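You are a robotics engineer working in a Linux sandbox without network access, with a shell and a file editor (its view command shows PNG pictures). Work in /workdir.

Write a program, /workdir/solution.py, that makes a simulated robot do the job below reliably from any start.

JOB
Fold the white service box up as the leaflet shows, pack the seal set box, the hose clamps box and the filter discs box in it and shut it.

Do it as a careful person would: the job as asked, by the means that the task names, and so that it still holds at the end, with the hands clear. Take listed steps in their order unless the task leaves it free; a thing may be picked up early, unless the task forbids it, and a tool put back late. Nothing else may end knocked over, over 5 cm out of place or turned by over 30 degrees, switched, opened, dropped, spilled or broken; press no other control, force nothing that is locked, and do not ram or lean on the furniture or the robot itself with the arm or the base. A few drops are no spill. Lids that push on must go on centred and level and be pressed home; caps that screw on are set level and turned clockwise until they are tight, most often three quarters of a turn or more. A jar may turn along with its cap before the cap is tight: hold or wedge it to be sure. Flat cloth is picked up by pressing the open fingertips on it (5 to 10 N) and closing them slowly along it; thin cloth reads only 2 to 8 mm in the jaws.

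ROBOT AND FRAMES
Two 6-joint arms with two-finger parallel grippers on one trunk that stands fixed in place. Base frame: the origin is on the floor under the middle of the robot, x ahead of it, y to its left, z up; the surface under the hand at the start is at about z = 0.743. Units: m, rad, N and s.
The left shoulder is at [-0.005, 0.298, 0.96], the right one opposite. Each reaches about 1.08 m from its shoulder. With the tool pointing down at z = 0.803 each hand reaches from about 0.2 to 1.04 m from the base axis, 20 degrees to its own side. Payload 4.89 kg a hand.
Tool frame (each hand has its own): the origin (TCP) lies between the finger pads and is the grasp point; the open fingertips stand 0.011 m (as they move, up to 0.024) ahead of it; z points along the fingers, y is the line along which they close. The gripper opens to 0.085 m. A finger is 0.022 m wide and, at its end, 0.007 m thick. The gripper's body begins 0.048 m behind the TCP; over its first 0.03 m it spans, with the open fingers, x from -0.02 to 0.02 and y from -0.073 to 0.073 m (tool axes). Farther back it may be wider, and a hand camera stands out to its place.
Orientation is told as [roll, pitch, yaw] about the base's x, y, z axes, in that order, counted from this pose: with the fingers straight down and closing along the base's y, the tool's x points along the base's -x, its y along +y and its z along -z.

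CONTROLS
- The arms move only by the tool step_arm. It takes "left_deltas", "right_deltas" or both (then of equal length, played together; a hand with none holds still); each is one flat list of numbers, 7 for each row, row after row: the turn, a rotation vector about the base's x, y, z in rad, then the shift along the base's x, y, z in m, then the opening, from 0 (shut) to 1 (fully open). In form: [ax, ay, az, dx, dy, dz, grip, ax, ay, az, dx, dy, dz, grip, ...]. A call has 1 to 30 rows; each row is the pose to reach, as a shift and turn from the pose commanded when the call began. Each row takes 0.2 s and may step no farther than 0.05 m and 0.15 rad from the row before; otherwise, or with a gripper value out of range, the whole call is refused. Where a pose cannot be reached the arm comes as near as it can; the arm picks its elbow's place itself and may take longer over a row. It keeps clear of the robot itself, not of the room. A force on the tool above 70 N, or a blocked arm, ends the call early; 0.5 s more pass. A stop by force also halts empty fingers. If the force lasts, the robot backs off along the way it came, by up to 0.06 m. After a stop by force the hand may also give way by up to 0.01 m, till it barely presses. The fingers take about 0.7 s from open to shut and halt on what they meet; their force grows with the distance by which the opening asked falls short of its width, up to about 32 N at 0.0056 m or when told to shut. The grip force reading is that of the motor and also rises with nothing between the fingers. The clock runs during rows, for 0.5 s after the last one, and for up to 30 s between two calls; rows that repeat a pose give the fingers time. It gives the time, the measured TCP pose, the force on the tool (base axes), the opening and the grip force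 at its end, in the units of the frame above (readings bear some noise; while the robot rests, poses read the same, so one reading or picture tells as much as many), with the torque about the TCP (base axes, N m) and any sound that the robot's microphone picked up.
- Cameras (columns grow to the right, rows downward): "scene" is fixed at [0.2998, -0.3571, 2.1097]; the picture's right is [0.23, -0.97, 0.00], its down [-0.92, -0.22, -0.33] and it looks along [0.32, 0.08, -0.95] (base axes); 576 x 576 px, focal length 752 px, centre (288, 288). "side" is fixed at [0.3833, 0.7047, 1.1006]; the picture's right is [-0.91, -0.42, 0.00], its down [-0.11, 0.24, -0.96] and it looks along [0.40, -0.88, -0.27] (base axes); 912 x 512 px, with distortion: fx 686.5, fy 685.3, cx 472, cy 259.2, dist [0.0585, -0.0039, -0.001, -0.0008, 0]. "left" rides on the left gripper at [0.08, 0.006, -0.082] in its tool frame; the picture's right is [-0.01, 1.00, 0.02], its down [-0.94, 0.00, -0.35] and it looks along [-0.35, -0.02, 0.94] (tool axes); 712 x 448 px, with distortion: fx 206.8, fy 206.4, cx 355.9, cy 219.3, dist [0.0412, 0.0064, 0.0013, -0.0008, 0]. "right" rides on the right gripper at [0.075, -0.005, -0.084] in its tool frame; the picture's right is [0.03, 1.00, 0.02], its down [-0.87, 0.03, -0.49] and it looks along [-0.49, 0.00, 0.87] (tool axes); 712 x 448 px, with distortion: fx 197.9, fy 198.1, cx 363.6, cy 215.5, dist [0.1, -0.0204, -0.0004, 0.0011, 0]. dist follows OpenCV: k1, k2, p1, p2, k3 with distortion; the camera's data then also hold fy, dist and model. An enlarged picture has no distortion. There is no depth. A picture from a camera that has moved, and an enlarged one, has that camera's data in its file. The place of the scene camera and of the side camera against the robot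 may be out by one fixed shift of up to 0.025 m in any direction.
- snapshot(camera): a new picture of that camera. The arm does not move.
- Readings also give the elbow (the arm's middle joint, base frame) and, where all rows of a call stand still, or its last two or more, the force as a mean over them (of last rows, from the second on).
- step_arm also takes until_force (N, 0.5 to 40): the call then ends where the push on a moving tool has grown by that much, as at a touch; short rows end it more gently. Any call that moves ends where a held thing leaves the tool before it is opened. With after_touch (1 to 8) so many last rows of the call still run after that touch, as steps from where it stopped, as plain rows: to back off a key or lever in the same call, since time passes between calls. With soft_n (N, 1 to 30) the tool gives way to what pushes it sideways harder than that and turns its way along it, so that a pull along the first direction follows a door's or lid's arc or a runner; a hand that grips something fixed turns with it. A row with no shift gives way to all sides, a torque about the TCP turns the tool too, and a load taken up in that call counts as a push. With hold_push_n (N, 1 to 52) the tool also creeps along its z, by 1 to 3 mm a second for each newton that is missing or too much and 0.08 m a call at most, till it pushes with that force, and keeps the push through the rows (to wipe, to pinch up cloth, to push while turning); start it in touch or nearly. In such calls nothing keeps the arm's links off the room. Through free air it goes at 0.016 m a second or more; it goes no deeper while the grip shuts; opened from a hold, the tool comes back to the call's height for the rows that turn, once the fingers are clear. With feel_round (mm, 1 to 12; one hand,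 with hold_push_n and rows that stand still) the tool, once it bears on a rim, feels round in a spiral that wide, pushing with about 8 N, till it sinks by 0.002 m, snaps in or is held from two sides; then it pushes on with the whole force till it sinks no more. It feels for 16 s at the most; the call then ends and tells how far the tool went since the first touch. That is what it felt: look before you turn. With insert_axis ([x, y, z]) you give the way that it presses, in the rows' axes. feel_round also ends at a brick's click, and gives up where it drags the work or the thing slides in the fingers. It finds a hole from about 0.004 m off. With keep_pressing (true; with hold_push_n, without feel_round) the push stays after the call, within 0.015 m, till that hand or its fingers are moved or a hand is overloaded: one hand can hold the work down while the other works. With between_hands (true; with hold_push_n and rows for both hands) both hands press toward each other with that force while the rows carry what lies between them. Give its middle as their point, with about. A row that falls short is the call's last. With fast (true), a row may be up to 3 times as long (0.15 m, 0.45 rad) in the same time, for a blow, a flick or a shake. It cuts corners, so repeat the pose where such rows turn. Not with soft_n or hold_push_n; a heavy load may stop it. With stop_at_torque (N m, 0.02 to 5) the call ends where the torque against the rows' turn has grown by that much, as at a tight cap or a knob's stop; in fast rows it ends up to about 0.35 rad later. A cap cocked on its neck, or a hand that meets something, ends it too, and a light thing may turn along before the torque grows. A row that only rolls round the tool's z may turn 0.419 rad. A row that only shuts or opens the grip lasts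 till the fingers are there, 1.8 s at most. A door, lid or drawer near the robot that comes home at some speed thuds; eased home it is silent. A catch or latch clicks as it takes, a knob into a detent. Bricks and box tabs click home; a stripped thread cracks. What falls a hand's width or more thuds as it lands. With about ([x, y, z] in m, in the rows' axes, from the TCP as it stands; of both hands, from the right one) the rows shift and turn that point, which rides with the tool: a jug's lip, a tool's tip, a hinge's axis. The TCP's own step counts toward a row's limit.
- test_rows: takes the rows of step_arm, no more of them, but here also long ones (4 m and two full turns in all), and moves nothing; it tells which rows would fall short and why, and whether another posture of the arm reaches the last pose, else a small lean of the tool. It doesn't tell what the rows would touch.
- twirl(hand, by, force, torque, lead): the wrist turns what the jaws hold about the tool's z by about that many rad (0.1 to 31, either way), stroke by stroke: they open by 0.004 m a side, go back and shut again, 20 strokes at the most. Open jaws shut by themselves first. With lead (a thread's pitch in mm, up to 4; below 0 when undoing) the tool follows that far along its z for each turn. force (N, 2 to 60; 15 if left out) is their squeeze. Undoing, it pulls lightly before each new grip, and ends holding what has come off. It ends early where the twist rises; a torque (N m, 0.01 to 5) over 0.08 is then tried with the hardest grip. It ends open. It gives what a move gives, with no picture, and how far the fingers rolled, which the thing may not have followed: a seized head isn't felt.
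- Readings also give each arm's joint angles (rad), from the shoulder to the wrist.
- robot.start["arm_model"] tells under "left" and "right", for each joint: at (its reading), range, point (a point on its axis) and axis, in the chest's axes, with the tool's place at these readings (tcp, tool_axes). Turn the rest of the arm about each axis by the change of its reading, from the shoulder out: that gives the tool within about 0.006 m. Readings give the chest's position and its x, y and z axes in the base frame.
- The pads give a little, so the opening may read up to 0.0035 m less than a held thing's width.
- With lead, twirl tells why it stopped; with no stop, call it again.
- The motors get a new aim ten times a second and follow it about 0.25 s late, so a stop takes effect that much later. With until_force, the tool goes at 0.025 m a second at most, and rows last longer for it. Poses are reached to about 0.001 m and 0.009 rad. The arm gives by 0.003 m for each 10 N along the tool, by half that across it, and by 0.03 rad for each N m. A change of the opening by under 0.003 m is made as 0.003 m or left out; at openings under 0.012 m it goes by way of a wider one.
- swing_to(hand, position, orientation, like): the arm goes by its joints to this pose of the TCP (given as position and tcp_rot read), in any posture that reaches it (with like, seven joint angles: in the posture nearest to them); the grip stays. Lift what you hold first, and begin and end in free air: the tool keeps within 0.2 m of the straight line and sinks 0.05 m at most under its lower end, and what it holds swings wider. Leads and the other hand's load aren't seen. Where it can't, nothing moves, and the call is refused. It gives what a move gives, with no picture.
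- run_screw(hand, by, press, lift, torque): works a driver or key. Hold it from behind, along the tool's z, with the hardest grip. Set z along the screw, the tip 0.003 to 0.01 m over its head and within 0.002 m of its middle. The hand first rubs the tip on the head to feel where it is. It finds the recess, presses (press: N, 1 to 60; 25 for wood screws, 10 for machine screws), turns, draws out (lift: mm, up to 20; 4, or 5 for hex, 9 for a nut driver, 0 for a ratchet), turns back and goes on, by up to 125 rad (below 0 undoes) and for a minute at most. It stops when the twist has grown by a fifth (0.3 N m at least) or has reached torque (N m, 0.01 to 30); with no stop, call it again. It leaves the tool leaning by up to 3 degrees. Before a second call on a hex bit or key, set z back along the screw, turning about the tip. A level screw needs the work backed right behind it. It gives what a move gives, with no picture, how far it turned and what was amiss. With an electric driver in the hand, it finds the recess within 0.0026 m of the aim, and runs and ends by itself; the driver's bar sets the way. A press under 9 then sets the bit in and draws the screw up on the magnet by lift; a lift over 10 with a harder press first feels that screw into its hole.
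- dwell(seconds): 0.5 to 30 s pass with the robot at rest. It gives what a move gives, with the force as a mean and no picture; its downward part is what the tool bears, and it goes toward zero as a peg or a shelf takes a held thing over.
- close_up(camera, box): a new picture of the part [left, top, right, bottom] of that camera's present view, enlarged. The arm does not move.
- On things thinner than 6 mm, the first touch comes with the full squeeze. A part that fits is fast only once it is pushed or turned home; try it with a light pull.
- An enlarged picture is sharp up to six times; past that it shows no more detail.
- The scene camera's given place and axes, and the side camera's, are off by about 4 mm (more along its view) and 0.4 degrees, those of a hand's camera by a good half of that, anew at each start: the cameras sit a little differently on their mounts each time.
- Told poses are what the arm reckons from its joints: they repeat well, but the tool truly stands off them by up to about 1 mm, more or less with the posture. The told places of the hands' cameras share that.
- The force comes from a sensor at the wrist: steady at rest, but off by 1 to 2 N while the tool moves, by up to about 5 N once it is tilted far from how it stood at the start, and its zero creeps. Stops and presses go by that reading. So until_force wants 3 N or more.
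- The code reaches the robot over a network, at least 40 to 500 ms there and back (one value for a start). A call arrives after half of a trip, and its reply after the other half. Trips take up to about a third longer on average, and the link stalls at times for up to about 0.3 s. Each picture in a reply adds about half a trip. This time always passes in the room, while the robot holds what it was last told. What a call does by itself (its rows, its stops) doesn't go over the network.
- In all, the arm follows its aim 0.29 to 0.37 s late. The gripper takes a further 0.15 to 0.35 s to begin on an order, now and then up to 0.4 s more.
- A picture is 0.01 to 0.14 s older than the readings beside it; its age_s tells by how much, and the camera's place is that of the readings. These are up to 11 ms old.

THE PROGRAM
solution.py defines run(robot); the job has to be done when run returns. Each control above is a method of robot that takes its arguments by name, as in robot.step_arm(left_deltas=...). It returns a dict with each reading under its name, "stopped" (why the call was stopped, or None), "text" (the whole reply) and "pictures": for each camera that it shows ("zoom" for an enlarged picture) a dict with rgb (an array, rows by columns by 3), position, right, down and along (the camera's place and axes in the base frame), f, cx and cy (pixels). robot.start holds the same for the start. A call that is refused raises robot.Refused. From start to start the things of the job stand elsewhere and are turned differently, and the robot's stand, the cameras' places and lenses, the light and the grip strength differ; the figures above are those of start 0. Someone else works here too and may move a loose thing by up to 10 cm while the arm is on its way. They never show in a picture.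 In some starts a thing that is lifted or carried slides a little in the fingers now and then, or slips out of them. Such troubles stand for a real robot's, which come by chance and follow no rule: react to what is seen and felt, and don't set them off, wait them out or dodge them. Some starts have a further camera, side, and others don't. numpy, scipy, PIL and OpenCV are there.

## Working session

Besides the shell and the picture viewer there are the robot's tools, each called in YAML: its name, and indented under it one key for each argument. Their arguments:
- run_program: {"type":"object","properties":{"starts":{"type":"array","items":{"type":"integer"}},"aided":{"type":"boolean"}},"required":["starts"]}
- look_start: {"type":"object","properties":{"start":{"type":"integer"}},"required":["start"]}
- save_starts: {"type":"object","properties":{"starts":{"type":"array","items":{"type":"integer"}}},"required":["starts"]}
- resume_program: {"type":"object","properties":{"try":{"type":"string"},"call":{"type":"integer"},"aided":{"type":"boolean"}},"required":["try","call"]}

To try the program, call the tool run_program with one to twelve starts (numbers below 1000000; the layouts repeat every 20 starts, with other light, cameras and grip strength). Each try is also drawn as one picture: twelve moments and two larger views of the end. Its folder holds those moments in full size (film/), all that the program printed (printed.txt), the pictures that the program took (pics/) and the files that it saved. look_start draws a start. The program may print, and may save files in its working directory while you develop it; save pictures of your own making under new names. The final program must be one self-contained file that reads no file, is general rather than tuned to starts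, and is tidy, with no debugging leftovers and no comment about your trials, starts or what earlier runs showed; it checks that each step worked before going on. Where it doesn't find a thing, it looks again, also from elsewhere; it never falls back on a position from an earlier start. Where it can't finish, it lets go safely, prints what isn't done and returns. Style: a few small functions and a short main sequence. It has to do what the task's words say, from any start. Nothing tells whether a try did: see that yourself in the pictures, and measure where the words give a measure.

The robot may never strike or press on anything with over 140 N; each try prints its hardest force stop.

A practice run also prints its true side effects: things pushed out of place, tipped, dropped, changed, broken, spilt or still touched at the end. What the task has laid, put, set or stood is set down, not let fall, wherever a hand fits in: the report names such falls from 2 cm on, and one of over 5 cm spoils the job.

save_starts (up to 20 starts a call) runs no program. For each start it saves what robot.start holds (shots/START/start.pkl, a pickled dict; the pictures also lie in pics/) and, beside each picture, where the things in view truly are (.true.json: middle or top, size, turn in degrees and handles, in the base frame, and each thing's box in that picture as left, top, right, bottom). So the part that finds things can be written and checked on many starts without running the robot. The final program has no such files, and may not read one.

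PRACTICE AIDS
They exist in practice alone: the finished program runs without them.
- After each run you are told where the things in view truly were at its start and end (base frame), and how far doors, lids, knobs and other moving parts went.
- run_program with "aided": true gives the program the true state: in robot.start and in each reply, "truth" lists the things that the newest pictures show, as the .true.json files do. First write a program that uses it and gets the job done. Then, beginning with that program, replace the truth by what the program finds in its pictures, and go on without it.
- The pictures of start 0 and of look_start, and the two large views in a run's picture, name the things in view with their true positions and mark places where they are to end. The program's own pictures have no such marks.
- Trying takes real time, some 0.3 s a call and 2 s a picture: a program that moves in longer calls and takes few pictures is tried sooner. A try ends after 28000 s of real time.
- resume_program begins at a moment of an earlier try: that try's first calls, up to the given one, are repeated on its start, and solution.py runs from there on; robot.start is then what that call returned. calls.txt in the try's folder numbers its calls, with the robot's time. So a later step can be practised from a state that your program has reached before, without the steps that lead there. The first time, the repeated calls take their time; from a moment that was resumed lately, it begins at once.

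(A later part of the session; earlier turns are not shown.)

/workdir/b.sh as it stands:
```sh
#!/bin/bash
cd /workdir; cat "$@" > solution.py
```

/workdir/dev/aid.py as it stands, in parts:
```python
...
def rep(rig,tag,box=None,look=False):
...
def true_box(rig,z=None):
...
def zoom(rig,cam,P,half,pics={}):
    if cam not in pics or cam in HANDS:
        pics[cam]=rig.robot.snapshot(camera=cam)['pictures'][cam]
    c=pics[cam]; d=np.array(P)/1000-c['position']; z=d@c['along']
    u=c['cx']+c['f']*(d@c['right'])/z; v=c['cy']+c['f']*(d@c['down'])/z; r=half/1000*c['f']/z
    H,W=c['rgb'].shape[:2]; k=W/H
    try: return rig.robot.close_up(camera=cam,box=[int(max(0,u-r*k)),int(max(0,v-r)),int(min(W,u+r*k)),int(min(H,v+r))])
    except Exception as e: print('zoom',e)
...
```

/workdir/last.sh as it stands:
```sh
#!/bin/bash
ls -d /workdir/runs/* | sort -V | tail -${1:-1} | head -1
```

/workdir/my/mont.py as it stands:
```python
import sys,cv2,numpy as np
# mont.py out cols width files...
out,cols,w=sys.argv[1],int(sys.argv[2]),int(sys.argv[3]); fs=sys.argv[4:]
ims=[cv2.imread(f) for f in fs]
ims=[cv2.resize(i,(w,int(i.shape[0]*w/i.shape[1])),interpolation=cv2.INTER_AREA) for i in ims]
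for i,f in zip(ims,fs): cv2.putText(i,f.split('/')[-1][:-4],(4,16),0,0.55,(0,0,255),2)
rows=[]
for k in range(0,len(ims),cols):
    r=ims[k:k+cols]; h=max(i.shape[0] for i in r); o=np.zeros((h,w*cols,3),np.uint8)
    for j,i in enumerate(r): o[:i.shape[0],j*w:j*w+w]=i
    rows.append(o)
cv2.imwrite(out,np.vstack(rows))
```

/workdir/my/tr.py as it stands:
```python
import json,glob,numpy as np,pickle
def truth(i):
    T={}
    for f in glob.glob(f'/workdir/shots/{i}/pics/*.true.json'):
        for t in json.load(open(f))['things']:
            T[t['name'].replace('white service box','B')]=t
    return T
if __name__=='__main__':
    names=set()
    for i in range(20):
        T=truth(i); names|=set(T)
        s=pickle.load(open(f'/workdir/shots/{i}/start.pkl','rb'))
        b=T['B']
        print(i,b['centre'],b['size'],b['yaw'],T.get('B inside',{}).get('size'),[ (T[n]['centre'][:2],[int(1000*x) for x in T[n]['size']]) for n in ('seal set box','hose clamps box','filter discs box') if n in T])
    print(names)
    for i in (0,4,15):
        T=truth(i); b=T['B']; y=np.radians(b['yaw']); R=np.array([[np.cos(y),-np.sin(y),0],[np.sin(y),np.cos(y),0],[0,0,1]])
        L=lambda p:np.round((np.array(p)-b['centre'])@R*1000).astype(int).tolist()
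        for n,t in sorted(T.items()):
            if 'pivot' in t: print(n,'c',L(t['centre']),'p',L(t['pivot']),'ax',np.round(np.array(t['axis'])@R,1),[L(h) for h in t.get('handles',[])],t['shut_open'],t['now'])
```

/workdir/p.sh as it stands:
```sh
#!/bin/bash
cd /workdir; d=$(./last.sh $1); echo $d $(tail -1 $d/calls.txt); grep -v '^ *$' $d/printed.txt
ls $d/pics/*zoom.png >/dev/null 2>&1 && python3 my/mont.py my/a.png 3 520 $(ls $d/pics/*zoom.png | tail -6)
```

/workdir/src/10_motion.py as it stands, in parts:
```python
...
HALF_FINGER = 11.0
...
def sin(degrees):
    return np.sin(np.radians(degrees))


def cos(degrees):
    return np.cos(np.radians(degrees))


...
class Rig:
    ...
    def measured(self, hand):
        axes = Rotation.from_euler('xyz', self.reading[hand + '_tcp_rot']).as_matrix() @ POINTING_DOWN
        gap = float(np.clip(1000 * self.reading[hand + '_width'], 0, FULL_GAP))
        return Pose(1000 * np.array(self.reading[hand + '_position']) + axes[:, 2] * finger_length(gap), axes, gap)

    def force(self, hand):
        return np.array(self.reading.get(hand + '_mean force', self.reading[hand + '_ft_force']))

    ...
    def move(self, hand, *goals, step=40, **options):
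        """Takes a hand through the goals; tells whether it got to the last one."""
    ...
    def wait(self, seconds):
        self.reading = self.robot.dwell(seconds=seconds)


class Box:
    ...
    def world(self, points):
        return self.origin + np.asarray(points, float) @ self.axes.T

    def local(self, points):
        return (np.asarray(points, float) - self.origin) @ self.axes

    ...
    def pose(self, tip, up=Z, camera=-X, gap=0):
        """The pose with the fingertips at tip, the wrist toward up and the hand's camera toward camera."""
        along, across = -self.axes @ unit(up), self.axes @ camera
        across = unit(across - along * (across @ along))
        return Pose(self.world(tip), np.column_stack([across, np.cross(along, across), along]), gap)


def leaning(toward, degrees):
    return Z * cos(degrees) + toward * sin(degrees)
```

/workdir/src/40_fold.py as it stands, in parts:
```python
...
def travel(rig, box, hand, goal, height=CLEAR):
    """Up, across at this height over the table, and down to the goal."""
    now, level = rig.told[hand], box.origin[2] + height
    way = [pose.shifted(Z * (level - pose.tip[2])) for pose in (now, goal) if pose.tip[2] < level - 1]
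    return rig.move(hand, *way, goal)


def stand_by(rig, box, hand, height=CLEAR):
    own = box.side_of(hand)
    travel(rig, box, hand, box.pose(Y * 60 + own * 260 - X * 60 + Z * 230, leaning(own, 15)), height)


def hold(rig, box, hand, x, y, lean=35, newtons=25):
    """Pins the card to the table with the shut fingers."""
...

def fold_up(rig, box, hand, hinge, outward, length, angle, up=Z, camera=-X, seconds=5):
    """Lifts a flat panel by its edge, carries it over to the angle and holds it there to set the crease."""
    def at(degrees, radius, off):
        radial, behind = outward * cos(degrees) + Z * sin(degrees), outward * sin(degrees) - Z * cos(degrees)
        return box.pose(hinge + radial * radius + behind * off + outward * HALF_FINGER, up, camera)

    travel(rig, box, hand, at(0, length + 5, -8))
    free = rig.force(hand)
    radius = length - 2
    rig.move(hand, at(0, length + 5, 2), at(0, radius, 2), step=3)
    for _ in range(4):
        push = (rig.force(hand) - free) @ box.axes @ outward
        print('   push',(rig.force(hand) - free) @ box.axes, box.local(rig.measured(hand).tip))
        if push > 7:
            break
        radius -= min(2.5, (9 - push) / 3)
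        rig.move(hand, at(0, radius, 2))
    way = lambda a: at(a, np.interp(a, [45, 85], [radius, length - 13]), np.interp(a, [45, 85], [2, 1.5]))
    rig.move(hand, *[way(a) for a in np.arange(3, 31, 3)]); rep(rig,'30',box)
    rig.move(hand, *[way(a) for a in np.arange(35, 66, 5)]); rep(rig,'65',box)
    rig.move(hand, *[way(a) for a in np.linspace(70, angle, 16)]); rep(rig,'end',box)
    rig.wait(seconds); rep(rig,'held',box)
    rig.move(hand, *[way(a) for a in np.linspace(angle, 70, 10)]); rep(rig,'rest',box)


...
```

View /workdir/shots/16/pics/000_scene.png

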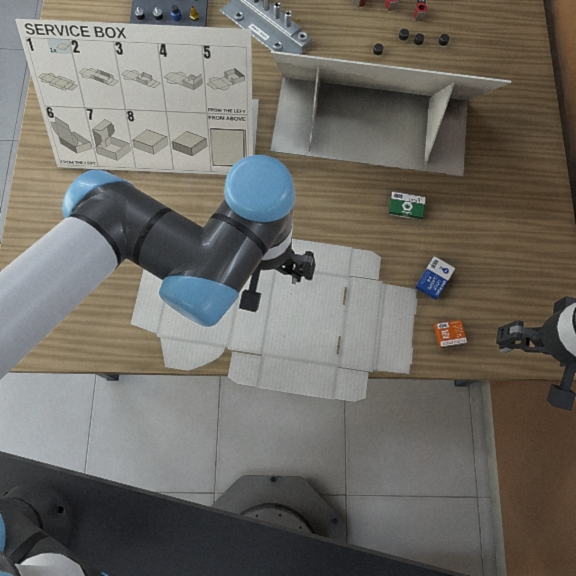

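```bash
cd /workdir && python3 -c "
import sys; sys.path.insert(0,'my')
from tr import *
T=truth(16)
for k,v in T.items(): print(k,{a:b for a,b in v.items() if a not in('name','box')})
"; cat runs/013_start16/calls.txt | cut -c1-100 | head -80; ls runs/013_start16 runs/013_start16/film
```

```text
B {'centre': [0.553, 0.049, 0.75], 'size': [0.183, 0.153, 0.003], 'yaw': 5.0, 'tilt': 0, 'foot_top_z': [0.748, 0.751]}
seal set box {'centre': [0.832, -0.101, 0.756], 'size': [0.07, 0.047, 0.017], 'yaw': 94.0, 'tilt': 0, 'foot_top_z': [0.748, 0.765]}
B inside {'top': [0.553, 0.051, 0.751], 'size': [0.156, 0.116], 'yaw': 5.0}
hose clamps box {'centre': [0.688, -0.185, 0.757], 'size': [0.074, 0.048, 0.019], 'yaw': 161.0, 'tilt': 0, 'foot_top_z': [0.748, 0.767]}
filter discs box {'centre': [0.582, -0.233, 0.757], 'size': [0.051, 0.046, 0.018], 'yaw': 113.0, 'tilt': 0, 'foot_top_z': [0.748, 0.766]}
B back wall {'centre': [0.543, 0.158, 0.75], 'moves': 'turns', 'axis': [1.0, 0.09, 0.0], 'pivot': [0.546, 0.126, 0.75], 'now': -0.0, 'shut_open': [90.0, 0.0]}
B right back ear {'centre': [0.667, 0.163, 0.75], 'handles': [[0.661, 0.185, 0.75]], 'moves': 'turns', 'axis': [1.0, 0.09, 0.0], 'pivot': [0.67, 0.134, 0.75], 'now': 0.0, 'shut_open': [90.0, 0.0]}
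B left back ear {'centre': [0.42, 0.14, 0.75], 'handles': [[0.43, 0.164, 0.75]], 'moves': 'turns', 'axis': [1.0, 0.09, 0.0], 'pivot': [0.422, 0.111, 0.75], 'now': 0.0, 'shut_open': [90.0, 0.0]}
B lid {'centre': [0.533, 0.262, 0.75], 'moves': 'turns', 'axis': [1.0, 0.09, 0.0], 'pivot': [0.54, 0.19, 0.75], 'now': -0.0, 'shut_open': [90.0, 0.0]}
B right side {'centre': [0.676, 0.061, 0.75], 'moves': 'turns', 'axis': [0.09, -1.0, 0.0], 'pivot': [0.644, 0.058, 0.75], 'now': -0.0, 'shut_open': [90.0, 0.0]}
B left side {'centre': [0.429, 0.038, 0.75], 'moves': 'turns', 'axis': [-0.09, 1.0, 0.0], 'pivot': [0.462, 0.041, 0.75], 'now': -0.0, 'shut_open': [90.0, 0.0]}
B inner wall {'centre': [0.569, -0.13, 0.75], 'handles': [[0.571, -0.154, 0.75]], 'moves': 'turns', 'axis': [-1.0, -0.09, 0.0], 'pivot': [0.566, -0.098, 0.75], 'now': -0.0, 'shut_open': [90.0, 0.0]}
B right lid wing {'centre': [0.644, 0.275, 0.75], 'handles': [[0.667, 0.294, 0.75]], 'moves': 'turns', 'axis': [0.09, -1.0, 0.0], 'pivot': [0.62, 0.27, 0.75], 'now': 0.0, 'shut_open': [90.0, 0.0]}
B left lid wing {'centre': [0.422, 0.255, 0.75], 'handles': [[0.396, 0.269, 0.75]], 'moves': 'turns', 'axis': [-0.09, 1.0, 0.0], 'pivot': [0.447, 0.254, 0.75], 'now': 0.0, 'shut_open': [90.0, 0.0]}
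B front wall {'centre': [0.563, -0.059, 0.75], 'moves': 'turns', 'axis': [-1.0, -0.09, 0.0], 'pivot': [0.56, -0.027, 0.75], 'now': -0.0, 'shut_open': [90.0, 0.0]}
B wall top {'centre': [0.566, -0.095, 0.75], 'moves': 'turns', 'axis': [-1.0, -0.09, 0.0], 'pivot': [0.566, -0.092, 0.75], 'now': -0.0, 'shut_open': [90.0, 0.0]}
1 0.2 s snapshot
2 4.5 s step_arm
3 6.5 s step_arm
4 8.3 s step_arm
5 12.3 s step_arm
6 14.7 s step_arm
7 17.7 s step_arm
8 20.2 s step_arm
9 24.4 s step_arm
10 30.2 s dwell
11 33.2 s step_arm
12 36.0 s step_arm
13 36.4 s snapshot
14 39.4 s step_arm
15 41.3 s step_arm
16 42.9 s step_arm
17 46.7 s step_arm
18 49.1 s step_arm
19 50.4 s step_arm
20 51.6 s step_arm
21 54.7 s step_arm
22 57.0 s step_arm
23 61.2 s step_arm
24 67.1 s dwell
25 70.0 s step_arm
26 72.6 s step_arm
27 73.0 s snapshot
28 76.1 s step_arm
29 78.7 s step_arm
30 81.3 s step_arm
31 83.9 s step_arm
32 88.8 s dwell
33 91.4 s step_arm
34 94.6 s step_arm
35 97.1 s step_arm
36 99.7 s step_arm
37 102.3 s step_arm
38 107.1 s dwell
39 109.8 s step_arm
40 112.3 s step_arm
41 112.7 s snapshot
42 113.2 s snapshot
43 113.7 s snapshot
44 114.2 s snapshot
45 114.7 s close_up
runs/013_start16:
calls.txt
film
film.png
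pics
printed.txt
solution.py

runs/013_start16/film:
00_0s.png
01_7s.png
02_18s.png
03_36s.png
04_43s.png
05_55s.png
06_67s.png
07_73s.png
08_84s.png
09_102s.png
10_113s.png
11_115s.png
```

```bash
cd /workdir && python3 - <<'E'
s=open('src/40_fold.py').read()
s=s[:s.index('def fold_up')]
s+='''def lift_edge(rig, box, hand, hinge, outward, length, up=Z, camera=-X):
    """Sets the shut fingers on the table and presses them against a flat panel's edge; gives the way up from there."""
    def at(degrees, radius, off):
        radial, behind = outward * cos(degrees) + Z * sin(degrees), outward * sin(degrees) - Z * cos(degrees)
        return box.pose(hinge + radial * radius + behind * off + outward * HALF_FINGER, up, camera)

    travel(rig, box, hand, at(0, length + 6, -8))
    free = rig.force(hand)
    felt = lambda: (rig.force(hand) - free) @ box.axes
    for depth in (3, 5, 7):
        rig.move(hand, at(0, length + 6, depth), step=3)
        print('   down',1.5-depth,felt(), box.local(rig.measured(hand).tip))
        if felt()[2] > 3:
            break
    depth -= (felt()[2] - 3) / 3
    radius = length - 2
    rig.move(hand, at(0, length + 6, depth), at(0, radius, depth), step=3)
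    for _ in range(4):
        missing = 7 + 0.7 * max(0, felt()[2]) - felt() @ outward
        print('   push',1.5-depth,radius-length,felt(), box.local(rig.measured(hand).tip))
        if missing < 1:
            break
        radius -= min(2.5, missing / 3)
        rig.move(hand, at(0, radius, depth))
    return lambda a: at(a, np.interp(a, [45, 85], [radius, length - 13]), np.interp(a, [45, 85], [depth, 1.5]))


def fold_up(rig, box, hand, hinge, outward, length, angle, up=Z, camera=-X, seconds=5):
    way = lift_edge(rig, box, hand, hinge, outward, length, up, camera)
    rig.move(hand, *[way(a) for a in np.arange(3, 31, 3)]); rep(rig,'30',box)
    rig.move(hand, *[way(a) for a in np.linspace(35, angle, 24)]); rep(rig,'end',box)
    rig.wait(seconds)
    rig.move(hand, *[way(a) for a in np.linspace(angle, 70, 10)]); rep(rig,'rest',box)


def fold_ear(rig, box, hand, side, end, angle=140):
    hinge = np.array([side * 91.5, end * 73.5, 10])
    def at(a, off=0):
        radial, behind = Y * end * cos(a) - X * side * sin(a), X * side * cos(a) + Y * end * sin(a)
        b = np.clip(a, 0, 100)
        facing = X * side * cos(b) + Y * end * sin(b)
        return box.pose(hinge + radial * 46 + behind * (1.5 + off) - leaning(facing, 15 - 90) * HALF_FINGER * -1 * -1 + Z * 3, leaning(facing, 15), facing)
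    travel(rig, box, hand, at(-35, 6))
    a0=-35
    for a in (30,90,angle):
        rig.move(hand, *[at(x) for x in np.linspace(a0, a, 10)]); rep(rig,a,box); a0=a
    rig.wait(4)
    rig.move(hand, *[at(x) for x in np.linspace(angle, 60, 8)]); rep(rig,'rest',box)
'''
open('src/40_fold.py','w').write(s)
E
cat > dev/t.py <<'E'
def trial(rig):
    box=true_box(rig); L,F=box.lid_hand,box.front_hand
    for side in (1,-1):
        hold(rig,box,L,-side*22,40); rep(rig,'hold',box)
        fold_up(rig,box,F,np.array([side*91.5,-25,1.5]),X*side,64.5,155,leaning(-Y,20))
        stand_by(rig,box,F)
        box=true_box(rig,box.origin[2])
    for side in (1,-1):
        fold_ear(rig,box,F,side,-1)
    stand_by(rig,box,F); rep(rig,'ears',box,True)
    zoom(rig,'scene',box.world([0,0,0]),180)
E
./b.sh src/10_motion.py src/40_fold.py dev/aid.py dev/t.py
```

```text
(no output)
```

run_program:
  starts: [16]
  aided: true

```text
start 16: the program ran to its end; ended at 129 s after 47 calls; force stops 0; side effects: kit pack is still touched; picture: runs/014_start16/film.png
truly, at the start (base frame, m): white service box middle [0.553, 0.049, 0.75], turned 5.0 degrees; seal set box middle [0.832, -0.101, 0.756], turned 94.0 degrees; white service box inside top [0.553, 0.051, 0.751], turned 5.0 degrees; hose clamps box middle [0.688, -0.185, 0.757], turned 161.0 degrees; filter discs box middle [0.582, -0.233, 0.757], turned 113.0 degrees; white service box back wall middle [0.543, 0.158, 0.75], turned to -0.0 degrees (shut 90.0, open 0.0); white service box right back ear middle [0.667, 0.163, 0.75], turned to 0.0 degrees (shut 90.0, open 0.0); white service box left back ear middle [0.42, 0.14, 0.75], turned to 0.0 degrees (shut 90.0, open 0.0); white service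 box lid middle [0.533, 0.262, 0.75], turned to -0.0 degrees (shut 90.0, open 0.0); white service box right side middle [0.676, 0.061, 0.75], turned to -0.0 degrees (shut 90.0, open 0.0); white service box left side middle [0.429, 0.038, 0.75], turned to -0.0 degrees (shut 90.0, open 0.0); white service box inner wall middle [0.569, -0.13, 0.75], turned to -0.0 degrees (shut 90.0, open 0.0); white service box right lid wing middle [0.644, 0.275, 0.75], turned to 0.0 degrees (shut 90.0, open 0.0); white service box left lid wing middle [0.422, 0.255, 0.75], turned to 0.0 degrees (shut 90.0, open 0.0); white service box front wall middle [0.563, -0.059, 0.75], turned to -0.0 degrees (shut 90.0, open 0.0); white service box wall top middle [0.566, -0.095, 0.75], turned to -0.0 degrees (shut 90.0, open 0.0)
truly, at the end (base frame, m): white service box middle [0.555, 0.05, 0.75], turned 5.0 degrees; seal set box middle [0.832, -0.101, 0.756], turned 94.0 degrees; white service box inside top [0.555, 0.052, 0.751], turned 5.0 degrees; hose clamps box middle [0.688, -0.185, 0.757], turned 161.0 degrees; filter discs box middle [0.582, -0.233, 0.757], turned 113.0 degrees; white service box back wall middle [0.546, 0.159, 0.75], turned to 0.0 degrees (shut 90.0, open 0.0); white service box right side middle [0.679, 0.061, 0.75], turned to 0.6 degrees (shut 90.0, open 0.0); white service box right back ear middle [0.67, 0.164, 0.75], turned to 0.0 degrees (shut 90.0, open 0.0); white service box left side middle [0.457, 0.041, 0.781], turned to 76.6 degrees (shut 90.0, open 0.0); white service box left back ear middle [0.438, 0.141, 0.779], turned to -19.4 degrees (shut 90.0, open 0.0); white service box left front ear middle [0.492, -0.033, 0.788], turned to 82.6 degrees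 (shut 90.0, open 0.0); white service box front wall middle [0.565, -0.059, 0.75], turned to -0.0 degrees (shut 90.0, open 0.0); white service box lid middle [0.536, 0.263, 0.75], turned to -0.0 degrees (shut 90.0, open 0.0); white service box right front ear middle [0.688, -0.041, 0.75], turned to -0.0 degrees (shut 90.0, open 0.0); white service box wall top middle [0.568, -0.094, 0.75], turned to 0.0 degrees (shut 90.0, open 0.0); white service box right lid wing middle [0.647, 0.276, 0.75], turned to 0.0 degrees (shut 90.0, open 0.0)
truly, parts that move: white service box back wall turns from 90 (shut) to 0 (open) degrees: -0 at the start, -0 to -0 on the way, 0 at the end; white service box right back ear turns from 90 (shut) to 0 (open) degrees: 0 at the start, 0 to 0 on the way, 0 at the end; white service box left back ear turns from 90 (shut) to 0 (open) degrees: 0 at the start, -40.7 to 0 on the way, -19.4 at the end; white service box lid turns from 90 (shut) to 0 (open) degrees: -0 at the start, -0 to -0 on the way, -0 at the end; white service box right side turns from 90 (shut) to 0 (open) degrees: -0 at the start, -0 to 0.6 on the way, 0.6 at the end; white service box left side turns from 90 (shut) to 0 (open) degrees: -0 at the start, -0 to 150.2 on the way, 76.6 at the end; white service box inner wall turns from 90 (shut) to 0 (open) degrees: -0 at the start, -0 to -0 on the way, -0 at the end; white service box right lid wing turns from 90 (shut) to 0 (open) degrees: 0 at the start, 0 to 0 on the way, 0 at the end
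```

```bash
cd /workdir && ./p.sh
```

```text
/workdir/runs/014_start16 47 128.2 s close_up
[4] hold t=8 FL [-5.6 -0.7 25.8] FR [-0.5 -0.6 -0.2]  ([0.553, 0.049, 0.75], 5.0, 0)
   down -1.5 [-1.   0.9  3.5] [172.1 -25.    0.7]
   push -1.3333333333333335 -2.0 [8.8 0.8 1.9] [167.6 -25.5   1. ]
[8] 30 t=19 FL [-5.4 -1.1 25.9] FR [ 0.9 -0.8 -0.9]  ([0.553, 0.049, 0.75], 5.0, 0)
[9] end t=25 FL [-4.7 -1.4 25.9] FR [ 0.2 -0.1 -0.3]  ([0.553, 0.049, 0.75], 5.0, 0)
[11] rest t=33 FL [-4.3 -1.  26.1] FR [-0.1 -0.3  0. ]  ([0.553, 0.049, 0.75], 5.0, 0)
[16] hold t=44 FL [-6.4 -0.1 26.4] FR [ 0.9 -0.7  0.4]  ([0.553, 0.05, 0.75], 5.0, 0)
   down -1.5 [-0.7  0.3  0.4] [-173.   -24.5   -1.7]
   down -3.5 [0.  0.2 0.1] [-172.5  -24.3   -3.3]
   down -5.5 [0.2 0.3 0.4] [-172.6  -24.2   -5. ]
   push -6.366666666666667 -2.0 [-4.6 -1.6  2.8] [-166.3  -25.3   -6.3]
   push -6.366666666666667 -3.4695339836678087 [-6.  -1.2  2.3] [-165.6  -25.4   -6.5]
   push -6.366666666666667 -4.332476878608098 [-8.  -2.   2.6] [-164.8  -25.6   -6.7]
[24] 30 t=58 FL [-0.8  0.1 24.6] FR [-5.  -1.5 -0.7] sL=24 ([0.555, 0.05, 0.75], 5.0, 0)
[25] end t=64 FL [ 0.7 -0.5 23.7] FR [-9.  -0.3 14.4] sL=147 efL=-25 ebL=-25 ([0.556, 0.05, 0.75], 5.0, 0)
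[27] rest t=73 FL [-0.  -0.3 24.5] FR [ 0.9 -0.7  0.6] sL=88 efL=-20 ebL=-20 ([0.556, 0.05, 0.75], 5.0, 0)
[31] 30 t=86 FL [ 0.   0.2 23.9] FR [ 0.  -0.8  0.3] sL=88 efL=-20 ebL=-20 ([0.556, 0.05, 0.75], 5.0, 0)
[32] 90 t=89 FL [-0.2 -0.7 24.5] FR [ 1.2 -1.7  0.1] sL=88 efL=-20 ebL=-20 ([0.556, 0.05, 0.75], 5.0, 0)
[33] 140 t=92 FL [-0.5 -0.4 24.5] FR [ 0.9 -0.7  0.1] sL=88 efL=-20 ebL=-20 ([0.556, 0.05, 0.75], 5.0, 0)
[35] rest t=100 FL [-0.2 -0.5 24.5] FR [-0.2 -0.4  0.4] sL=88 efL=-20 ebL=-20 ([0.556, 0.05, 0.75], 5.0, 0)
[37] 30 t=108 FL [-0.6 -0.4 24.6] FR [ 0.5 -1.3 -0.2] sL=88 efL=30 ebL=-20 ([0.555, 0.05, 0.75], 5.0, 0)
[38] 90 t=111 FL [-0.4 -0.6 24.5] FR [ 0.8 -1.5  0.5] sL=88 efL=89 ebL=-20 ([0.555, 0.05, 0.75], 5.0, 0)
[39] 140 t=114 FL [-0.7 -0.1 24.5] FR [ 1.9 -1.8  0.6] sL=76 efL=142 ebL=-20 ([0.555, 0.05, 0.75], 5.0, 0)
[41] rest t=122 FL [-0.7 -0.  24.3] FR [ 0.9 -0.8  0.3] sL=77 efL=83 ebL=-19 ([0.555, 0.05, 0.75], 5.0, 0)
[45] ears t=126 FL [-0.7 -0.2 24.5] FR [ 1.3 -0.3 -0.4] sL=77 efL=83 ebL=-19 ([0.555, 0.05, 0.75], 5.0, 0)
```

```bash
cd /workdir && cat > dev/t.py <<'E'
def trial(rig):
    box=true_box(rig); L,F=box.lid_hand,box.front_hand
    hold(rig,box,L,-22,40); rep(rig,'hold',box)
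    for name,up,cam,gap,off in (('narrow0',Z,-X,0,X*11),('narrow20',leaning(-Y,20),-X,0,X*11),('narrow in',leaning(-X,8),-X,0,leaning(X,82)*11),('wide',Z,-Y,0,X*2.5),('pad',leaning(X,5),-Y,76,leaning(-X,85)*38)):
        P=lambda x,z: box.pose(np.array([x,-25,z])+off,up,cam,gap)
        travel(rig,box,F,P(163,8)); free=rig.force(F); rig.robot.snapshot(camera=F)
        def pr(t): print(name,t,(rig.force(F)-free)@box.axes, (box.local(rig.measured(F).tip)-off)[[0,2]], FRESH.get('B right side',{}).get('now'))
        rig.move(F,P(163,-2),step=3); pr('down')
        rig.move(F,P(154,-2),step=3); pr('in')
        for z in (-1,0,1,2,3,4,6,9):
            rig.move(F,P(154,z),step=3); pr(z)
        rig.move(F,P(165,9))
E
./b.sh src/10_motion.py src/40_fold.py dev/aid.py dev/t.py
```

```text
(no output)
```

run_program:
  starts: [16]
  aided: true

```text
start 16: the program ran to its end; ended at 101 s after 69 calls; force stops 0; side effects: kit pack is still touched; picture: runs/015_start16/film.png
truly, at the start (base frame, m): white service box middle [0.553, 0.049, 0.75], turned 5.0 degrees; seal set box middle [0.832, -0.101, 0.756], turned 94.0 degrees; white service box inside top [0.553, 0.051, 0.751], turned 5.0 degrees; hose clamps box middle [0.688, -0.185, 0.757], turned 161.0 degrees; filter discs box middle [0.582, -0.233, 0.757], turned 113.0 degrees; white service box back wall middle [0.543, 0.158, 0.75], turned to -0.0 degrees (shut 90.0, open 0.0); white service box right back ear middle [0.667, 0.163, 0.75], turned to 0.0 degrees (shut 90.0, open 0.0); white service box left back ear middle [0.42, 0.14, 0.75], turned to 0.0 degrees (shut 90.0, open 0.0); white service box lid middle [0.533, 0.262, 0.75], turned to -0.0 degrees (shut 90.0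, open 0.0); white service box right side middle [0.676, 0.061, 0.75], turned to -0.0 degrees (shut 90.0, open 0.0); white service box left side middle [0.429, 0.038, 0.75], turned to -0.0 degrees (shut 90.0, open 0.0); white service box inner wall middle [0.569, -0.13, 0.75], turned to -0.0 degrees (shut 90.0, open 0.0); white service box right lid wing middle [0.644, 0.275, 0.75], turned to 0.0 degrees (shut 90.0, open 0.0); white service box left lid wing middle [0.422, 0.255, 0.75], turned to 0.0 degrees (shut 90.0, open 0.0); white service box front wall middle [0.563, -0.059, 0.75], turned to -0.0 degrees (shut 90.0, open 0.0); white service box wall top middle [0.566, -0.095, 0.75], turned to -0.0 degrees (shut 90.0, open 0.0)
truly, at the end (base frame, m): white service box middle [0.552, 0.049, 0.75], turned 4.0 degrees; seal set box middle [0.832, -0.101, 0.756], turned 94.0 degrees; white service box inside top [0.552, 0.05, 0.751], turned 4.0 degrees; hose clamps box middle [0.688, -0.185, 0.757], turned 161.0 degrees; filter discs box middle [0.582, -0.233, 0.757], turned 113.0 degrees; white service box right side middle [0.676, 0.057, 0.75], turned to 0.3 degrees (shut 90.0, open 0.0); white service box back wall middle [0.545, 0.158, 0.75], turned to 0.0 degrees (shut 90.0, open 0.0); white service box right front ear middle [0.683, -0.045, 0.75], turned to 0.0 degrees (shut 90.0, open 0.0); white service box left side middle [0.428, 0.04, 0.75], turned to 0.0 degrees (shut 90.0, open 0.0); white service box left back ear middle [0.421, 0.142, 0.75], turned to 0.0 degrees (shut 90.0, open 0.0); white service box right back ear middle [0.669, 0.16, 0.75], turned to 0.0 degrees (shut 90.0, open 0.0); white service box front wall middle [0.56, -0.06, 0.75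], turned to -0.0 degrees (shut 90.0, open 0.0); white service box lid middle [0.538, 0.261, 0.75], turned to -0.0 degrees (shut 90.0, open 0.0); white service box wall top middle [0.562, -0.096, 0.75], turned to -0.0 degrees (shut 90.0, open 0.0); white service box left front ear middle [0.436, -0.062, 0.75], turned to -0.0 degrees (shut 90.0, open 0.0); white service box left lid wing middle [0.426, 0.257, 0.75], turned to 0.0 degrees (shut 90.0, open 0.0)
truly, parts that move: white service box back wall turns from 90 (shut) to 0 (open) degrees: -0 at the start, -0 to -0 on the way, 0 at the end; white service box right back ear turns from 90 (shut) to 0 (open) degrees: 0 at the start, 0 to 0 on the way, 0 at the end; white service box left back ear turns from 90 (shut) to 0 (open) degrees: 0 at the start, 0 to 0 on the way, 0 at the end; white service box lid turns from 90 (shut) to 0 (open) degrees: -0 at the start, -0 to -0 on the way, -0 at the end; white service box right side turns from 90 (shut) to 0 (open) degrees: -0 at the start, -0 to 8.1 on the way, 0.3 at the end; white service box left side turns from 90 (shut) to 0 (open) degrees: -0 at the start, -0 to -0 on the way, 0 at the end; white service box inner wall turns from 90 (shut) to 0 (open) degrees: -0 at the start, -0 to -0 on the way, -0 at the end; white service box right lid wing turns from 90 (shut) to 0 (open) degrees: 0 at the start, 0 to 0 on the way, 0 at the end
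```

```bash
cd /workdir && ./p.sh
```

```text
/workdir/runs/015_start16 69 100.4 s step_arm
[4] hold t=8 FL [-5.8 -0.9 26.1] FR [-0.  -0.5 -0.2]  ([0.553, 0.049, 0.75], 5.0, 0)
narrow0 down [-0.7  0.1  2.2] [162.8  -0.5] 0.0
narrow0 in [7.3 0.1 0.4] [156.6  -0.3] 0.0
narrow0 -1 [ 7.7 -0.1  0.2] [156.6  -0.3] 0.0
narrow0 0 [ 7.8 -1.4 -0.9] [156.4   0.9] 1.2
narrow0 1 [ 7.7 -1.  -0.6] [156.4   1.7] 1.8
narrow0 2 [ 8.4 -0.8 -1.1] [156.3   2.7] 2.7
narrow0 3 [ 8.2 -0.8 -1.2] [156.1   3.8] 3.6
narrow0 4 [ 8.3 -0.7 -1.4] [156.    4.4] 4.2
narrow0 6 [ 8.4 -0.1 -1.5] [155.6   6.6] 6.4
narrow0 9 [ 5.3 -1.2 -1.9] [155.4   8.7] 8.1
narrow20 down [-0.5  0.1  3.8] [162.8   0.8] 0.0
narrow20 in [6.1 0.4 4.2] [156.5   0.7] -0.0
narrow20 -1 [6.4 0.1 2.2] [156.5   0.8] -0.0
narrow20 0 [7.3 0.3 0.4] [156.4   0.8] 0.0
narrow20 1 [ 7.   0.4 -0.4] [156.2   1.4] 0.5
narrow20 2 [ 6.6  0.4 -0.4] [156.3   3.1] 1.9
narrow20 3 [ 6.8  0.6 -0.2] [156.2   3.7] 2.4
narrow20 4 [ 6.9  0.2 -0.3] [156.1   4.5] 3.2
narrow20 6 [ 5.6 -0.  -1.1] [156.    6.7] 5.1
narrow20 9 [ 5.4  0.  -1.7] [155.3   9.1] 7.3
narrow in down [ 1.4 -0.1  2.7] [163.1  -0.5] 0.0
narrow in in [ 8.8 -0.8  1.9] [156.5  -0.5] 0.0
narrow in -1 [10.9 -0.6 -0.1] [156.3  -0.5] 0.1
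narrow in 0 [ 9.2 -0.8 -1.2] [156.3  -0.1] 0.4
narrow in 1 [ 8.5 -0.7 -1. ] [156.3   1.5] 1.6
narrow in 2 [ 8.5 -0.8 -1.6] [156.2   2.5] 2.5
narrow in 3 [ 8.6 -1.2 -0.8] [156.    3.5] 3.6
narrow in 4 [ 8.3 -1.2 -0.8] [156.    3.5] 3.6
narrow in 6 [ 8.3 -0.5 -1.1] [155.8   5.5] 5.4
narrow in 9 [ 5.1 -1.3 -1.9] [155.5   8.4] 7.8
wide down [-0.8 -0.2  4.9] [163.6  -0.7] 0.0
wide in [9.5 0.2 1.2] [158.4  -0.6] -0.0
wide -1 [ 9.3  0.  -0.9] [158.2  -0.5] 0.0
wide 0 [ 9.3  0.5 -0.8] [158.1   0.7] 0.9
wide 1 [ 9.   0.6 -1.5] [157.8   1.5] 1.7
wide 2 [ 9.3  1.  -1.4] [157.5   2.4] 2.4
wide 3 [ 9.5  0.5 -1.1] [157.6   3.1] 3.1
wide 4 [ 7.5  0.5 -1. ] [157.7   3.5] 3.6
wide 6 [ 7.4  0.1 -1.4] [157.3   5.8] 5.4
wide 9 [ 6.8  0.4 -1.7] [157.    8.5] 7.9
pad down [-0.1 -0.1  3.1] [163.8  -0.3] 0.0
pad in [2.5 0.3 3.6] [155.8  -0.5] 0.0
pad -1 [2.8 0.9 1.4] [155.1  -0.1] 0.0
pad 0 [ 2.7  0.6 -0.3] [155.2   0.1] 0.0
pad 1 [ 2.7  0.9 -0.9] [155.1   0.2] 0.0
pad 2 [ 1.9  0.2 -1.1] [155.    1.1] 1.1
pad 3 [ 1.9  0.6 -1.3] [155.2   2.4] 2.1
pad 4 [ 2.2  0.1 -1.5] [155.    3.4] 3.1
pad 6 [ 2.4  0.9 -1.8] [155.1   5.5] 4.9
pad 9 [0.7 0.4 0.2] [154.6   9.2] 0.3
```

```bash
cd /workdir && cat > dev/t.py <<'E'
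def trial(rig):
    box=true_box(rig); L,F=box.lid_hand,box.front_hand
    hold(rig,box,L,-22,0); rep(rig,'hold',box)
    for name,up,cam,gap,off in (('narrow0',Z,-X,0,X*11),('narrow20',leaning(-Y,20),-X,0,X*11),('narrow in',leaning(-X,8),-X,0,leaning(X,82)*11),('wide',Z,-Y,0,X*4.3),('pad',leaning(X,5),-Y,76,leaning(-X,85)*39.5)):
        P=lambda x,z: box.pose(np.array([x,-15,z])+off,up,cam,gap)
        travel(rig,box,F,P(163,8)); free=rig.force(F); rig.robot.snapshot(camera=F)
        def pr(t): print(name,t,(rig.force(F)-free)@box.axes, (box.local(rig.measured(F).tip)-off)[[0,2]], FRESH.get('B right side',{}).get('now'),end=' | ')
        for r,da in ((63.5,1),(63.5,3),(62,1),(62,3),(62,6)):
            rig.move(F,P(163,-2),P(91.5+r,-2),step=3); pr((r,da))
            rig.move(F,*[P(91.5+r*cos(a)+1.5*sin(a),-2+r*sin(a)) for a in np.arange(da,12.1,da)]); pr(''); print()
            rig.move(F,P(165,9))
E
./b.sh src/10_motion.py src/40_fold.py dev/aid.py dev/t.py
```

```text
(no output)
```

run_program:
  starts: [16]
  aided: true

```text
start 16: the program ran to its end; ended at 181 s after 89 calls; force stops 0; side effects: kit pack is still touched; picture: runs/016_start16/film.png
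truly, at the start (base frame, m): white service box middle [0.553, 0.049, 0.75], turned 5.0 degrees; seal set box middle [0.832, -0.101, 0.756], turned 94.0 degrees; white service box inside top [0.553, 0.051, 0.751], turned 5.0 degrees; hose clamps box middle [0.688, -0.185, 0.757], turned 161.0 degrees; filter discs box middle [0.582, -0.233, 0.757], turned 113.0 degrees; white service box back wall middle [0.543, 0.158, 0.75], turned to -0.0 degrees (shut 90.0, open 0.0); white service box right back ear middle [0.667, 0.163, 0.75], turned to 0.0 degrees (shut 90.0, open 0.0); white service box left back ear middle [0.42, 0.14, 0.75], turned to 0.0 degrees (shut 90.0, open 0.0); white service box lid middle [0.533, 0.262, 0.75], turned to -0.0 degrees (shut 90.0, open 0.0); white service box right side middle [0.676, 0.061, 0.75], turned to -0.0 degrees (shut 90.0, open 0.0); white service box left side middle [0.429, 0.038, 0.75], turned to -0.0 degrees (shut 90.0, open 0.0); white service box inner wall middle [0.569, -0.13, 0.75], turned to -0.0 degrees (shut 90.0, open 0.0); white service box right lid wing middle [0.644, 0.275, 0.75], turned to 0.0 degrees (shut 90.0, open 0.0); white service box left lid wing middle [0.422, 0.255, 0.75], turned to 0.0 degrees (shut 90.0, open 0.0); white service box front wall middle [0.563, -0.059, 0.75], turned to -0.0 degrees (shut 90.0, open 0.0); white service box wall top middle [0.566, -0.095, 0.75], turned to -0.0 degrees (shut 90.0, open 0.0)
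truly, at the end (base frame, m): white service box middle [0.552, 0.048, 0.75], turned 4.0 degrees; seal set box middle [0.832, -0.101, 0.756], turned 94.0 degrees; white service box inside top [0.552, 0.049, 0.751], turned 4.0 degrees; hose clamps box middle [0.688, -0.185, 0.757], turned 161.0 degrees; filter discs box middle [0.582, -0.233, 0.757], turned 113.0 degrees; white service box right side middle [0.676, 0.056, 0.75], turned to 0.0 degrees (shut 90.0, open 0.0); white service box right front ear middle [0.682, -0.047, 0.75], turned to 0.0 degrees (shut 90.0, open 0.0); white service box left side middle [0.428, 0.04, 0.75], turned to 0.0 degrees (shut 90.0, open 0.0); white service box back wall middle [0.545, 0.157, 0.75], turned to 0.0 degrees (shut 90.0, open 0.0); white service box right back ear middle [0.669, 0.158, 0.75], turned to 0.0 degrees (shut 90.0, open 0.0); white service box front wall middle [0.559, -0.061, 0.75], turned to -0.0 degrees (shut 90.0, open 0.0); white service box left back ear middle [0.422, 0.142, 0.75], turned to 0.0 degrees (shut 90.0, open 0.0); white service box left front ear middle [0.435, -0.063, 0.75], turned to -0.0 degrees (shut 90.0, open 0.0); white service box wall top middle [0.561, -0.097, 0.75], turned to -0.0 degrees (shut 90.0, open 0.0); white service box inner wall middle [0.564, -0.133, 0.75], turned to -0.0 degrees (shut 90.0, open 0.0); white service box lid middle [0.538, 0.26, 0.75], turned to -0.0 degrees (shut 90.0, open 0.0)
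truly, parts that move: white service box back wall turns from 90 (shut) to 0 (open) degrees: -0 at the start, -0 to -0 on the way, 0 at the end; white service box right back ear turns from 90 (shut) to 0 (open) degrees: 0 at the start, 0 to 0 on the way, 0 at the end; white service box left back ear turns from 90 (shut) to 0 (open) degrees: 0 at the start, 0 to 0 on the way, 0 at the end; white service box lid turns from 90 (shut) to 0 (open) degrees: -0 at the start, -0 to -0 on the way, -0 at the end; white service box right side turns from 90 (shut) to 0 (open) degrees: -0 at the start, -0 to 11.7 on the way, 0 at the end; white service box left side turns from 90 (shut) to 0 (open) degrees: -0 at the start, -0 to -0 on the way, 0 at the end; white service box inner wall turns from 90 (shut) to 0 (open) degrees: -0 at the start, -0 to -0 on the way, -0 at the end; white service box right lid wing turns from 90 (shut) to 0 (open) degrees: 0 at the start, 0 to 0 on the way, 0 at the end
```

```bash
cd /workdir && ./p.sh
```

```text
/workdir/runs/016_start16 89 180.5 s step_arm
[4] hold t=8 FL [-5.9  0.2 25.6] FR [-0.1  0.3  0. ]  ([0.553, 0.049, 0.75], 5.0, 0)
narrow0 (63.5, 1) [5.4 0.7 1.4] [156.6  -0.4] -0.0 | narrow0  [ 7.6  1.8 -1.1] [155.6  11.4] 10.5 | 
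narrow0 (63.5, 3) [ 5.4 -0.3  0.5] [156.7  -0.5] -0.0 | narrow0  [ 7.3  0.9 -1.8] [155.6  11.4] 10.5 | 
narrow0 (62, 1) [ 9.7  2.3 -0.1] [156.6  -0.3] 0.0 | narrow0  [ 9.6 -0.1 -1.5] [155.4  11.5] 10.5 | 
narrow0 (62, 3) [10.7  1.5  0.3] [156.4  -0.4] -0.0 | narrow0  [10.3  1.5 -1.7] [155.   12.1] 11.0 | 
narrow0 (62, 6) [9.4 3.  2.5] [156.3  -0.1] -0.0 | narrow0  [10.6  1.4 -0.5] [155.   11.5] 10.7 | 
narrow20 (63.5, 1) [ 5.2 -0.6  3.6] [156.4   1.2] -0.0 | narrow20  [ 7.6  0.8 -1.5] [155.2  11.1] 9.1 | 
narrow20 (63.5, 3) [ 4.1 -1.7  4.4] [156.3   0.6] 0.0 | narrow20  [ 6.2 -1.6 -0.6] [155.5  11. ] 9.1 | 
narrow20 (62, 1) [11.  -0.1  4.3] [156.2   0.8] -0.0 | narrow20  [ 9.7 -0.8 -0.7] [155.3  11.6] 9.5 | 
narrow20 (62, 3) [ 9.6 -0.5  4.3] [156.1   1. ] -0.0 | narrow20  [11.9 -0.3 -0.3] [155.1  12.4] 10.0 | 
narrow20 (62, 6) [ 8.8 -1.2  4.6] [156.3   1. ] -0.0 | narrow20  [ 9.5 -1.4 -1.1] [155.   11.9] 9.7 | 
narrow in (63.5, 1) [ 6.5 -0.4  1.4] [156.8  -0.2] 0.0 | narrow in  [ 6.3  1.1 -1.8] [155.4  11. ] 10.1 | 
narrow in (63.5, 3) [7.1 0.1 1.4] [156.6  -0.3] 0.0 | narrow in  [ 7.2  0.7 -1.1] [155.4  11.6] 10.5 | 
narrow in (62, 1) [11.3  1.4  0.7] [156.6  -0.2] 0.0 | narrow in  [12.   0.4 -0.1] [155.3  11.7] 10.6 | 
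narrow in (62, 3) [11.7  1.9  0.6] [156.1  -0.4] 0.0 | narrow in  [ 9.9  2.1 -1.5] [154.8  11.6] 10.6 | 
narrow in (62, 6) [11.   2.1  1.6] [156.2  -0.2] 0.1 | narrow in  [10.3  1.4 -1.5] [155.   11.9] 10.8 | 
wide (63.5, 1) [ 8.3  0.6 -0.4] [156.8  -0.2] 0.0 | wide  [ 6.9  0.3 -1.1] [155.5  11.9] 11.0 | 
wide (63.5, 3) [ 8.6  0.8 -0.6] [157.   -0.4] 0.0 | wide  [ 8.5  0.7 -0.5] [155.4  11.4] 10.7 | 
wide (62, 1) [10.7  2.3  0.7] [156.6  -0.4] -0.0 | wide  [ 9.8  1.4 -1.3] [154.8  11.7] 11.0 | 
wide (62, 3) [11.5  1.5  0.3] [156.1  -0.3] 0.0 | wide  [10.8  1.   0. ] [154.9  11.5] 10.7 | 
wide (62, 6) [10.3  1.2  0. ] [156.1   0.1] 0.4 | wide  [ 9.7  1.6 -0.7] [154.8  11.2] 10.6 | 
pad (63.5, 1) [6.1 0.9 0.7] [156.4  -0.5] 0.0 | pad  [ 7.   2.2 -1.5] [155.   11.7] 10.9 | 
pad (63.5, 3) [9.3 2.9 0.5] [156.5  -0.1] 0.2 | pad  [ 9.2  3.3 -0.2] [154.9  12.3] 11.4 | 
pad (62, 1) [10.9  3.1 -0.2] [156.  -0.] 0.5 | pad  [ 9.6  0.7 -0.6] [154.5  12. ] 11.2 | 
pad (62, 3) [12.   2.9  0.6] [156.1   0.1] 0.5 | pad  [10.6  0.4 -0.9] [154.4  12.4] 11.7 | 
pad (62, 6) [11.6  3.8  0. ] [155.7   0.1] 0.5 | pad  [ 9.4  1.  -0.6] [154.4  11.8] 11.2 | 
```

```bash
cd /workdir && cat > dev/t.py <<'E'
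def trial(rig):
    box=true_box(rig); L,F=box.lid_hand,box.front_hand
    hold(rig,box,L,-22,0); rep(rig,'hold',box)
    for name,up,cam,gap,off in (('narrow20',leaning(-Y,20),-X,0,X*11),('narrow0',Z,-X,0,X*11),('wide',Z,-Y,0,X*4.3)):
        P=lambda x,z: box.pose(np.array([x,-15,z])+off,up,cam,gap)
        travel(rig,box,F,P(173,8)); free=rig.force(F); rig.robot.snapshot(camera=F)
        def pr(t): print(name,t,(rig.force(F)-free)@box.axes, (box.local(rig.measured(F).tip)-off)[[0,2]], FRESH.get('B right side',{}).get('now'))
        r=63
        rig.move(F,P(173,-2),P(91.5+r,-2),step=3); pr(r)
        for a0 in range(0,60,6):
            rig.move(F,*[P(91.5+r*cos(a)+1.5*sin(a),-1+r*sin(a)) for a in (a0+3,a0+6)]); pr(a0+6)
            if FRESH['B right side']['now']<a0-8: break
        rig.move(F,P(180,40)); pr('rest')
        if FRESH['B right side']['now']>3: break
E
./b.sh src/10_motion.py src/40_fold.py dev/aid.py dev/t.py
```

```text
(no output)
```

run_program:
  starts: [16]
  aided: true

```text
start 16: the program ran to its end; ended at 45 s after 26 calls; force stops 0; side effects: kit pack is still touched; picture: runs/017_start16/film.png
truly, at the start (base frame, m): white service box middle [0.553, 0.049, 0.75], turned 5.0 degrees; seal set box middle [0.832, -0.101, 0.756], turned 94.0 degrees; white service box inside top [0.553, 0.051, 0.751], turned 5.0 degrees; hose clamps box middle [0.688, -0.185, 0.757], turned 161.0 degrees; filter discs box middle [0.582, -0.233, 0.757], turned 113.0 degrees; white service box back wall middle [0.543, 0.158, 0.75], turned to -0.0 degrees (shut 90.0, open 0.0); white service box right back ear middle [0.667, 0.163, 0.75], turned to 0.0 degrees (shut 90.0, open 0.0); white service box left back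 ear middle [0.42, 0.14, 0.75], turned to 0.0 degrees (shut 90.0, open 0.0); white service box lid middle [0.533, 0.262, 0.75], turned to -0.0 degrees (shut 90.0, open 0.0); white service box right side middle [0.676, 0.061, 0.75], turned to -0.0 degrees (shut 90.0, open 0.0); white service box left side middle [0.429, 0.038, 0.75], turned to -0.0 degrees (shut 90.0, open 0.0); white service box inner wall middle [0.569, -0.13, 0.75], turned to -0.0 degrees (shut 90.0, open 0.0); white service box right lid wing middle [0.644, 0.275, 0.75], turned to 0.0 degrees (shut 90.0, open 0.0); white service box left lid wing middle [0.422, 0.255, 0.75], turned to 0.0 degrees (shut 90.0, open 0.0); white service box front wall middle [0.563, -0.059, 0.75], turned to -0.0 degrees (shut 90.0, open 0.0); white service box wall top middle [0.566, -0.095, 0.75], turned to -0.0 degrees (shut 90.0, open 0.0)
truly, at the end (base frame, m): white service box middle [0.553, 0.049, 0.75], turned 5.0 degrees; seal set box middle [0.832, -0.101, 0.756], turned 94.0 degrees; white service box inside top [0.553, 0.051, 0.751], turned 5.0 degrees; hose clamps box middle [0.688, -0.185, 0.757], turned 161.0 degrees; filter discs box middle [0.582, -0.233, 0.757], turned 113.0 degrees; white service box right side middle [0.673, 0.06, 0.765], turned to 27.5 degrees (shut 90.0, open 0.0); white service box left side middle [0.429, 0.038, 0.75], turned to 0.0 degrees (shut 90.0, open 0.0); white service box back wall middle [0.543, 0.158, 0.75], turned to 0.0 degrees (shut 90.0, open 0.0); white service box front wall middle [0.563, -0.06, 0.75], turned to -0.0 degrees (shut 90.0, open 0.0); white service box right front ear middle [0.682, -0.042, 0.765], turned to 0.0 degrees (shut 90.0, open 0.0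); white service box left back ear middle [0.42, 0.14, 0.75], turned to 0.0 degrees (shut 90.0, open 0.0); white service box right back ear middle [0.664, 0.162, 0.765], turned to 0.0 degrees (shut 90.0, open 0.0); white service box left front ear middle [0.439, -0.064, 0.75], turned to -0.0 degrees (shut 90.0, open 0.0); white service box wall top middle [0.566, -0.095, 0.75], turned to -0.0 degrees (shut 90.0, open 0.0); white service box inner wall middle [0.569, -0.131, 0.75], turned to -0.0 degrees (shut 90.0, open 0.0); white service box lid middle [0.534, 0.262, 0.75], turned to -0.0 degrees (shut 90.0, open 0.0)
truly, parts that move: white service box back wall turns from 90 (shut) to 0 (open) degrees: -0 at the start, -0 to -0 on the way, 0 at the end; white service box right back ear turns from 90 (shut) to 0 (open) degrees: 0 at the start, 0 to 0 on the way, 0 at the end; white service box left back ear turns from 90 (shut) to 0 (open) degrees: 0 at the start, 0 to 0 on the way, 0 at the end; white service box lid turns from 90 (shut) to 0 (open) degrees: -0 at the start, -0 to -0 on the way, -0 at the end; white service box right side turns from 90 (shut) to 0 (open) degrees: -0 at the start, -0 to 60.8 on the way, 27.5 at the end; white service box left side turns from 90 (shut) to 0 (open) degrees: -0 at the start, -0 to -0 on the way, 0 at the end; white service box inner wall turns from 90 (shut) to 0 (open) degrees: -0 at the start, -0 to -0 on the way, -0 at the end; white service box right lid wing turns from 90 (shut) to 0 (open) degrees: 0 at the start, 0 to 0 on the way, 0 at the end
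```

```bash
cd /workdir && ./p.sh
```

```text
/workdir/runs/017_start16 26 44.6 s step_arm
[4] hold t=8 FL [-5.5 -0.5 25.4] FR [-0.5 -0.3  0. ]  ([0.553, 0.049, 0.75], 5.0, 0)
narrow20 63 [ 5.5 -0.1  4.2] [156.5   0.6] -0.0
narrow20 6 [ 6.6 -0.4 -1.3] [156.3   5.6] 4.1
narrow20 12 [ 6.  -0.6 -1.7] [155.5  12. ] 9.9
narrow20 18 [ 7.5  0.2 -1.6] [154.   18.4] 15.7
narrow20 24 [-0.4  0.4 -0.5] [149.3  24.7] 2.6
narrow20 rest [-0.8  0.7  0.2] [179.5  40.7] 2.6
narrow0 63 [ 8.2 -1.5  0.1] [156.6  -0.6] 2.6
narrow0 6 [ 6.9 -1.8 -1.2] [156.2   5.9] 8.3
narrow0 12 [ 5.9 -1.7 -2.1] [155.2  12.2] 13.8
narrow0 18 [ 5.5 -1.2 -2.6] [153.3  18.1] 19.1
narrow0 24 [ 5.3 -2.  -2.3] [151.   24.3] 25.2
narrow0 30 [ 3.6 -1.  -2.3] [147.9  30.4] 31.3
narrow0 36 [ 4.6 -0.8 -1.9] [144.8  35.6] 36.8
narrow0 42 [ 4.6 -0.3 -1.5] [140.2  41.5] 43.2
narrow0 48 [ 3.2 -1.  -2.1] [135.9  45.7] 48.6
narrow0 54 [ 4.1 -0.5 -0.5] [130.9  49.7] 54.1
narrow0 60 [ 2.9 -1.8 -0.2] [124.8  54. ] 60.8
narrow0 rest [-0.5 -1.7 -1.1] [179.5  40.7] 27.5
```

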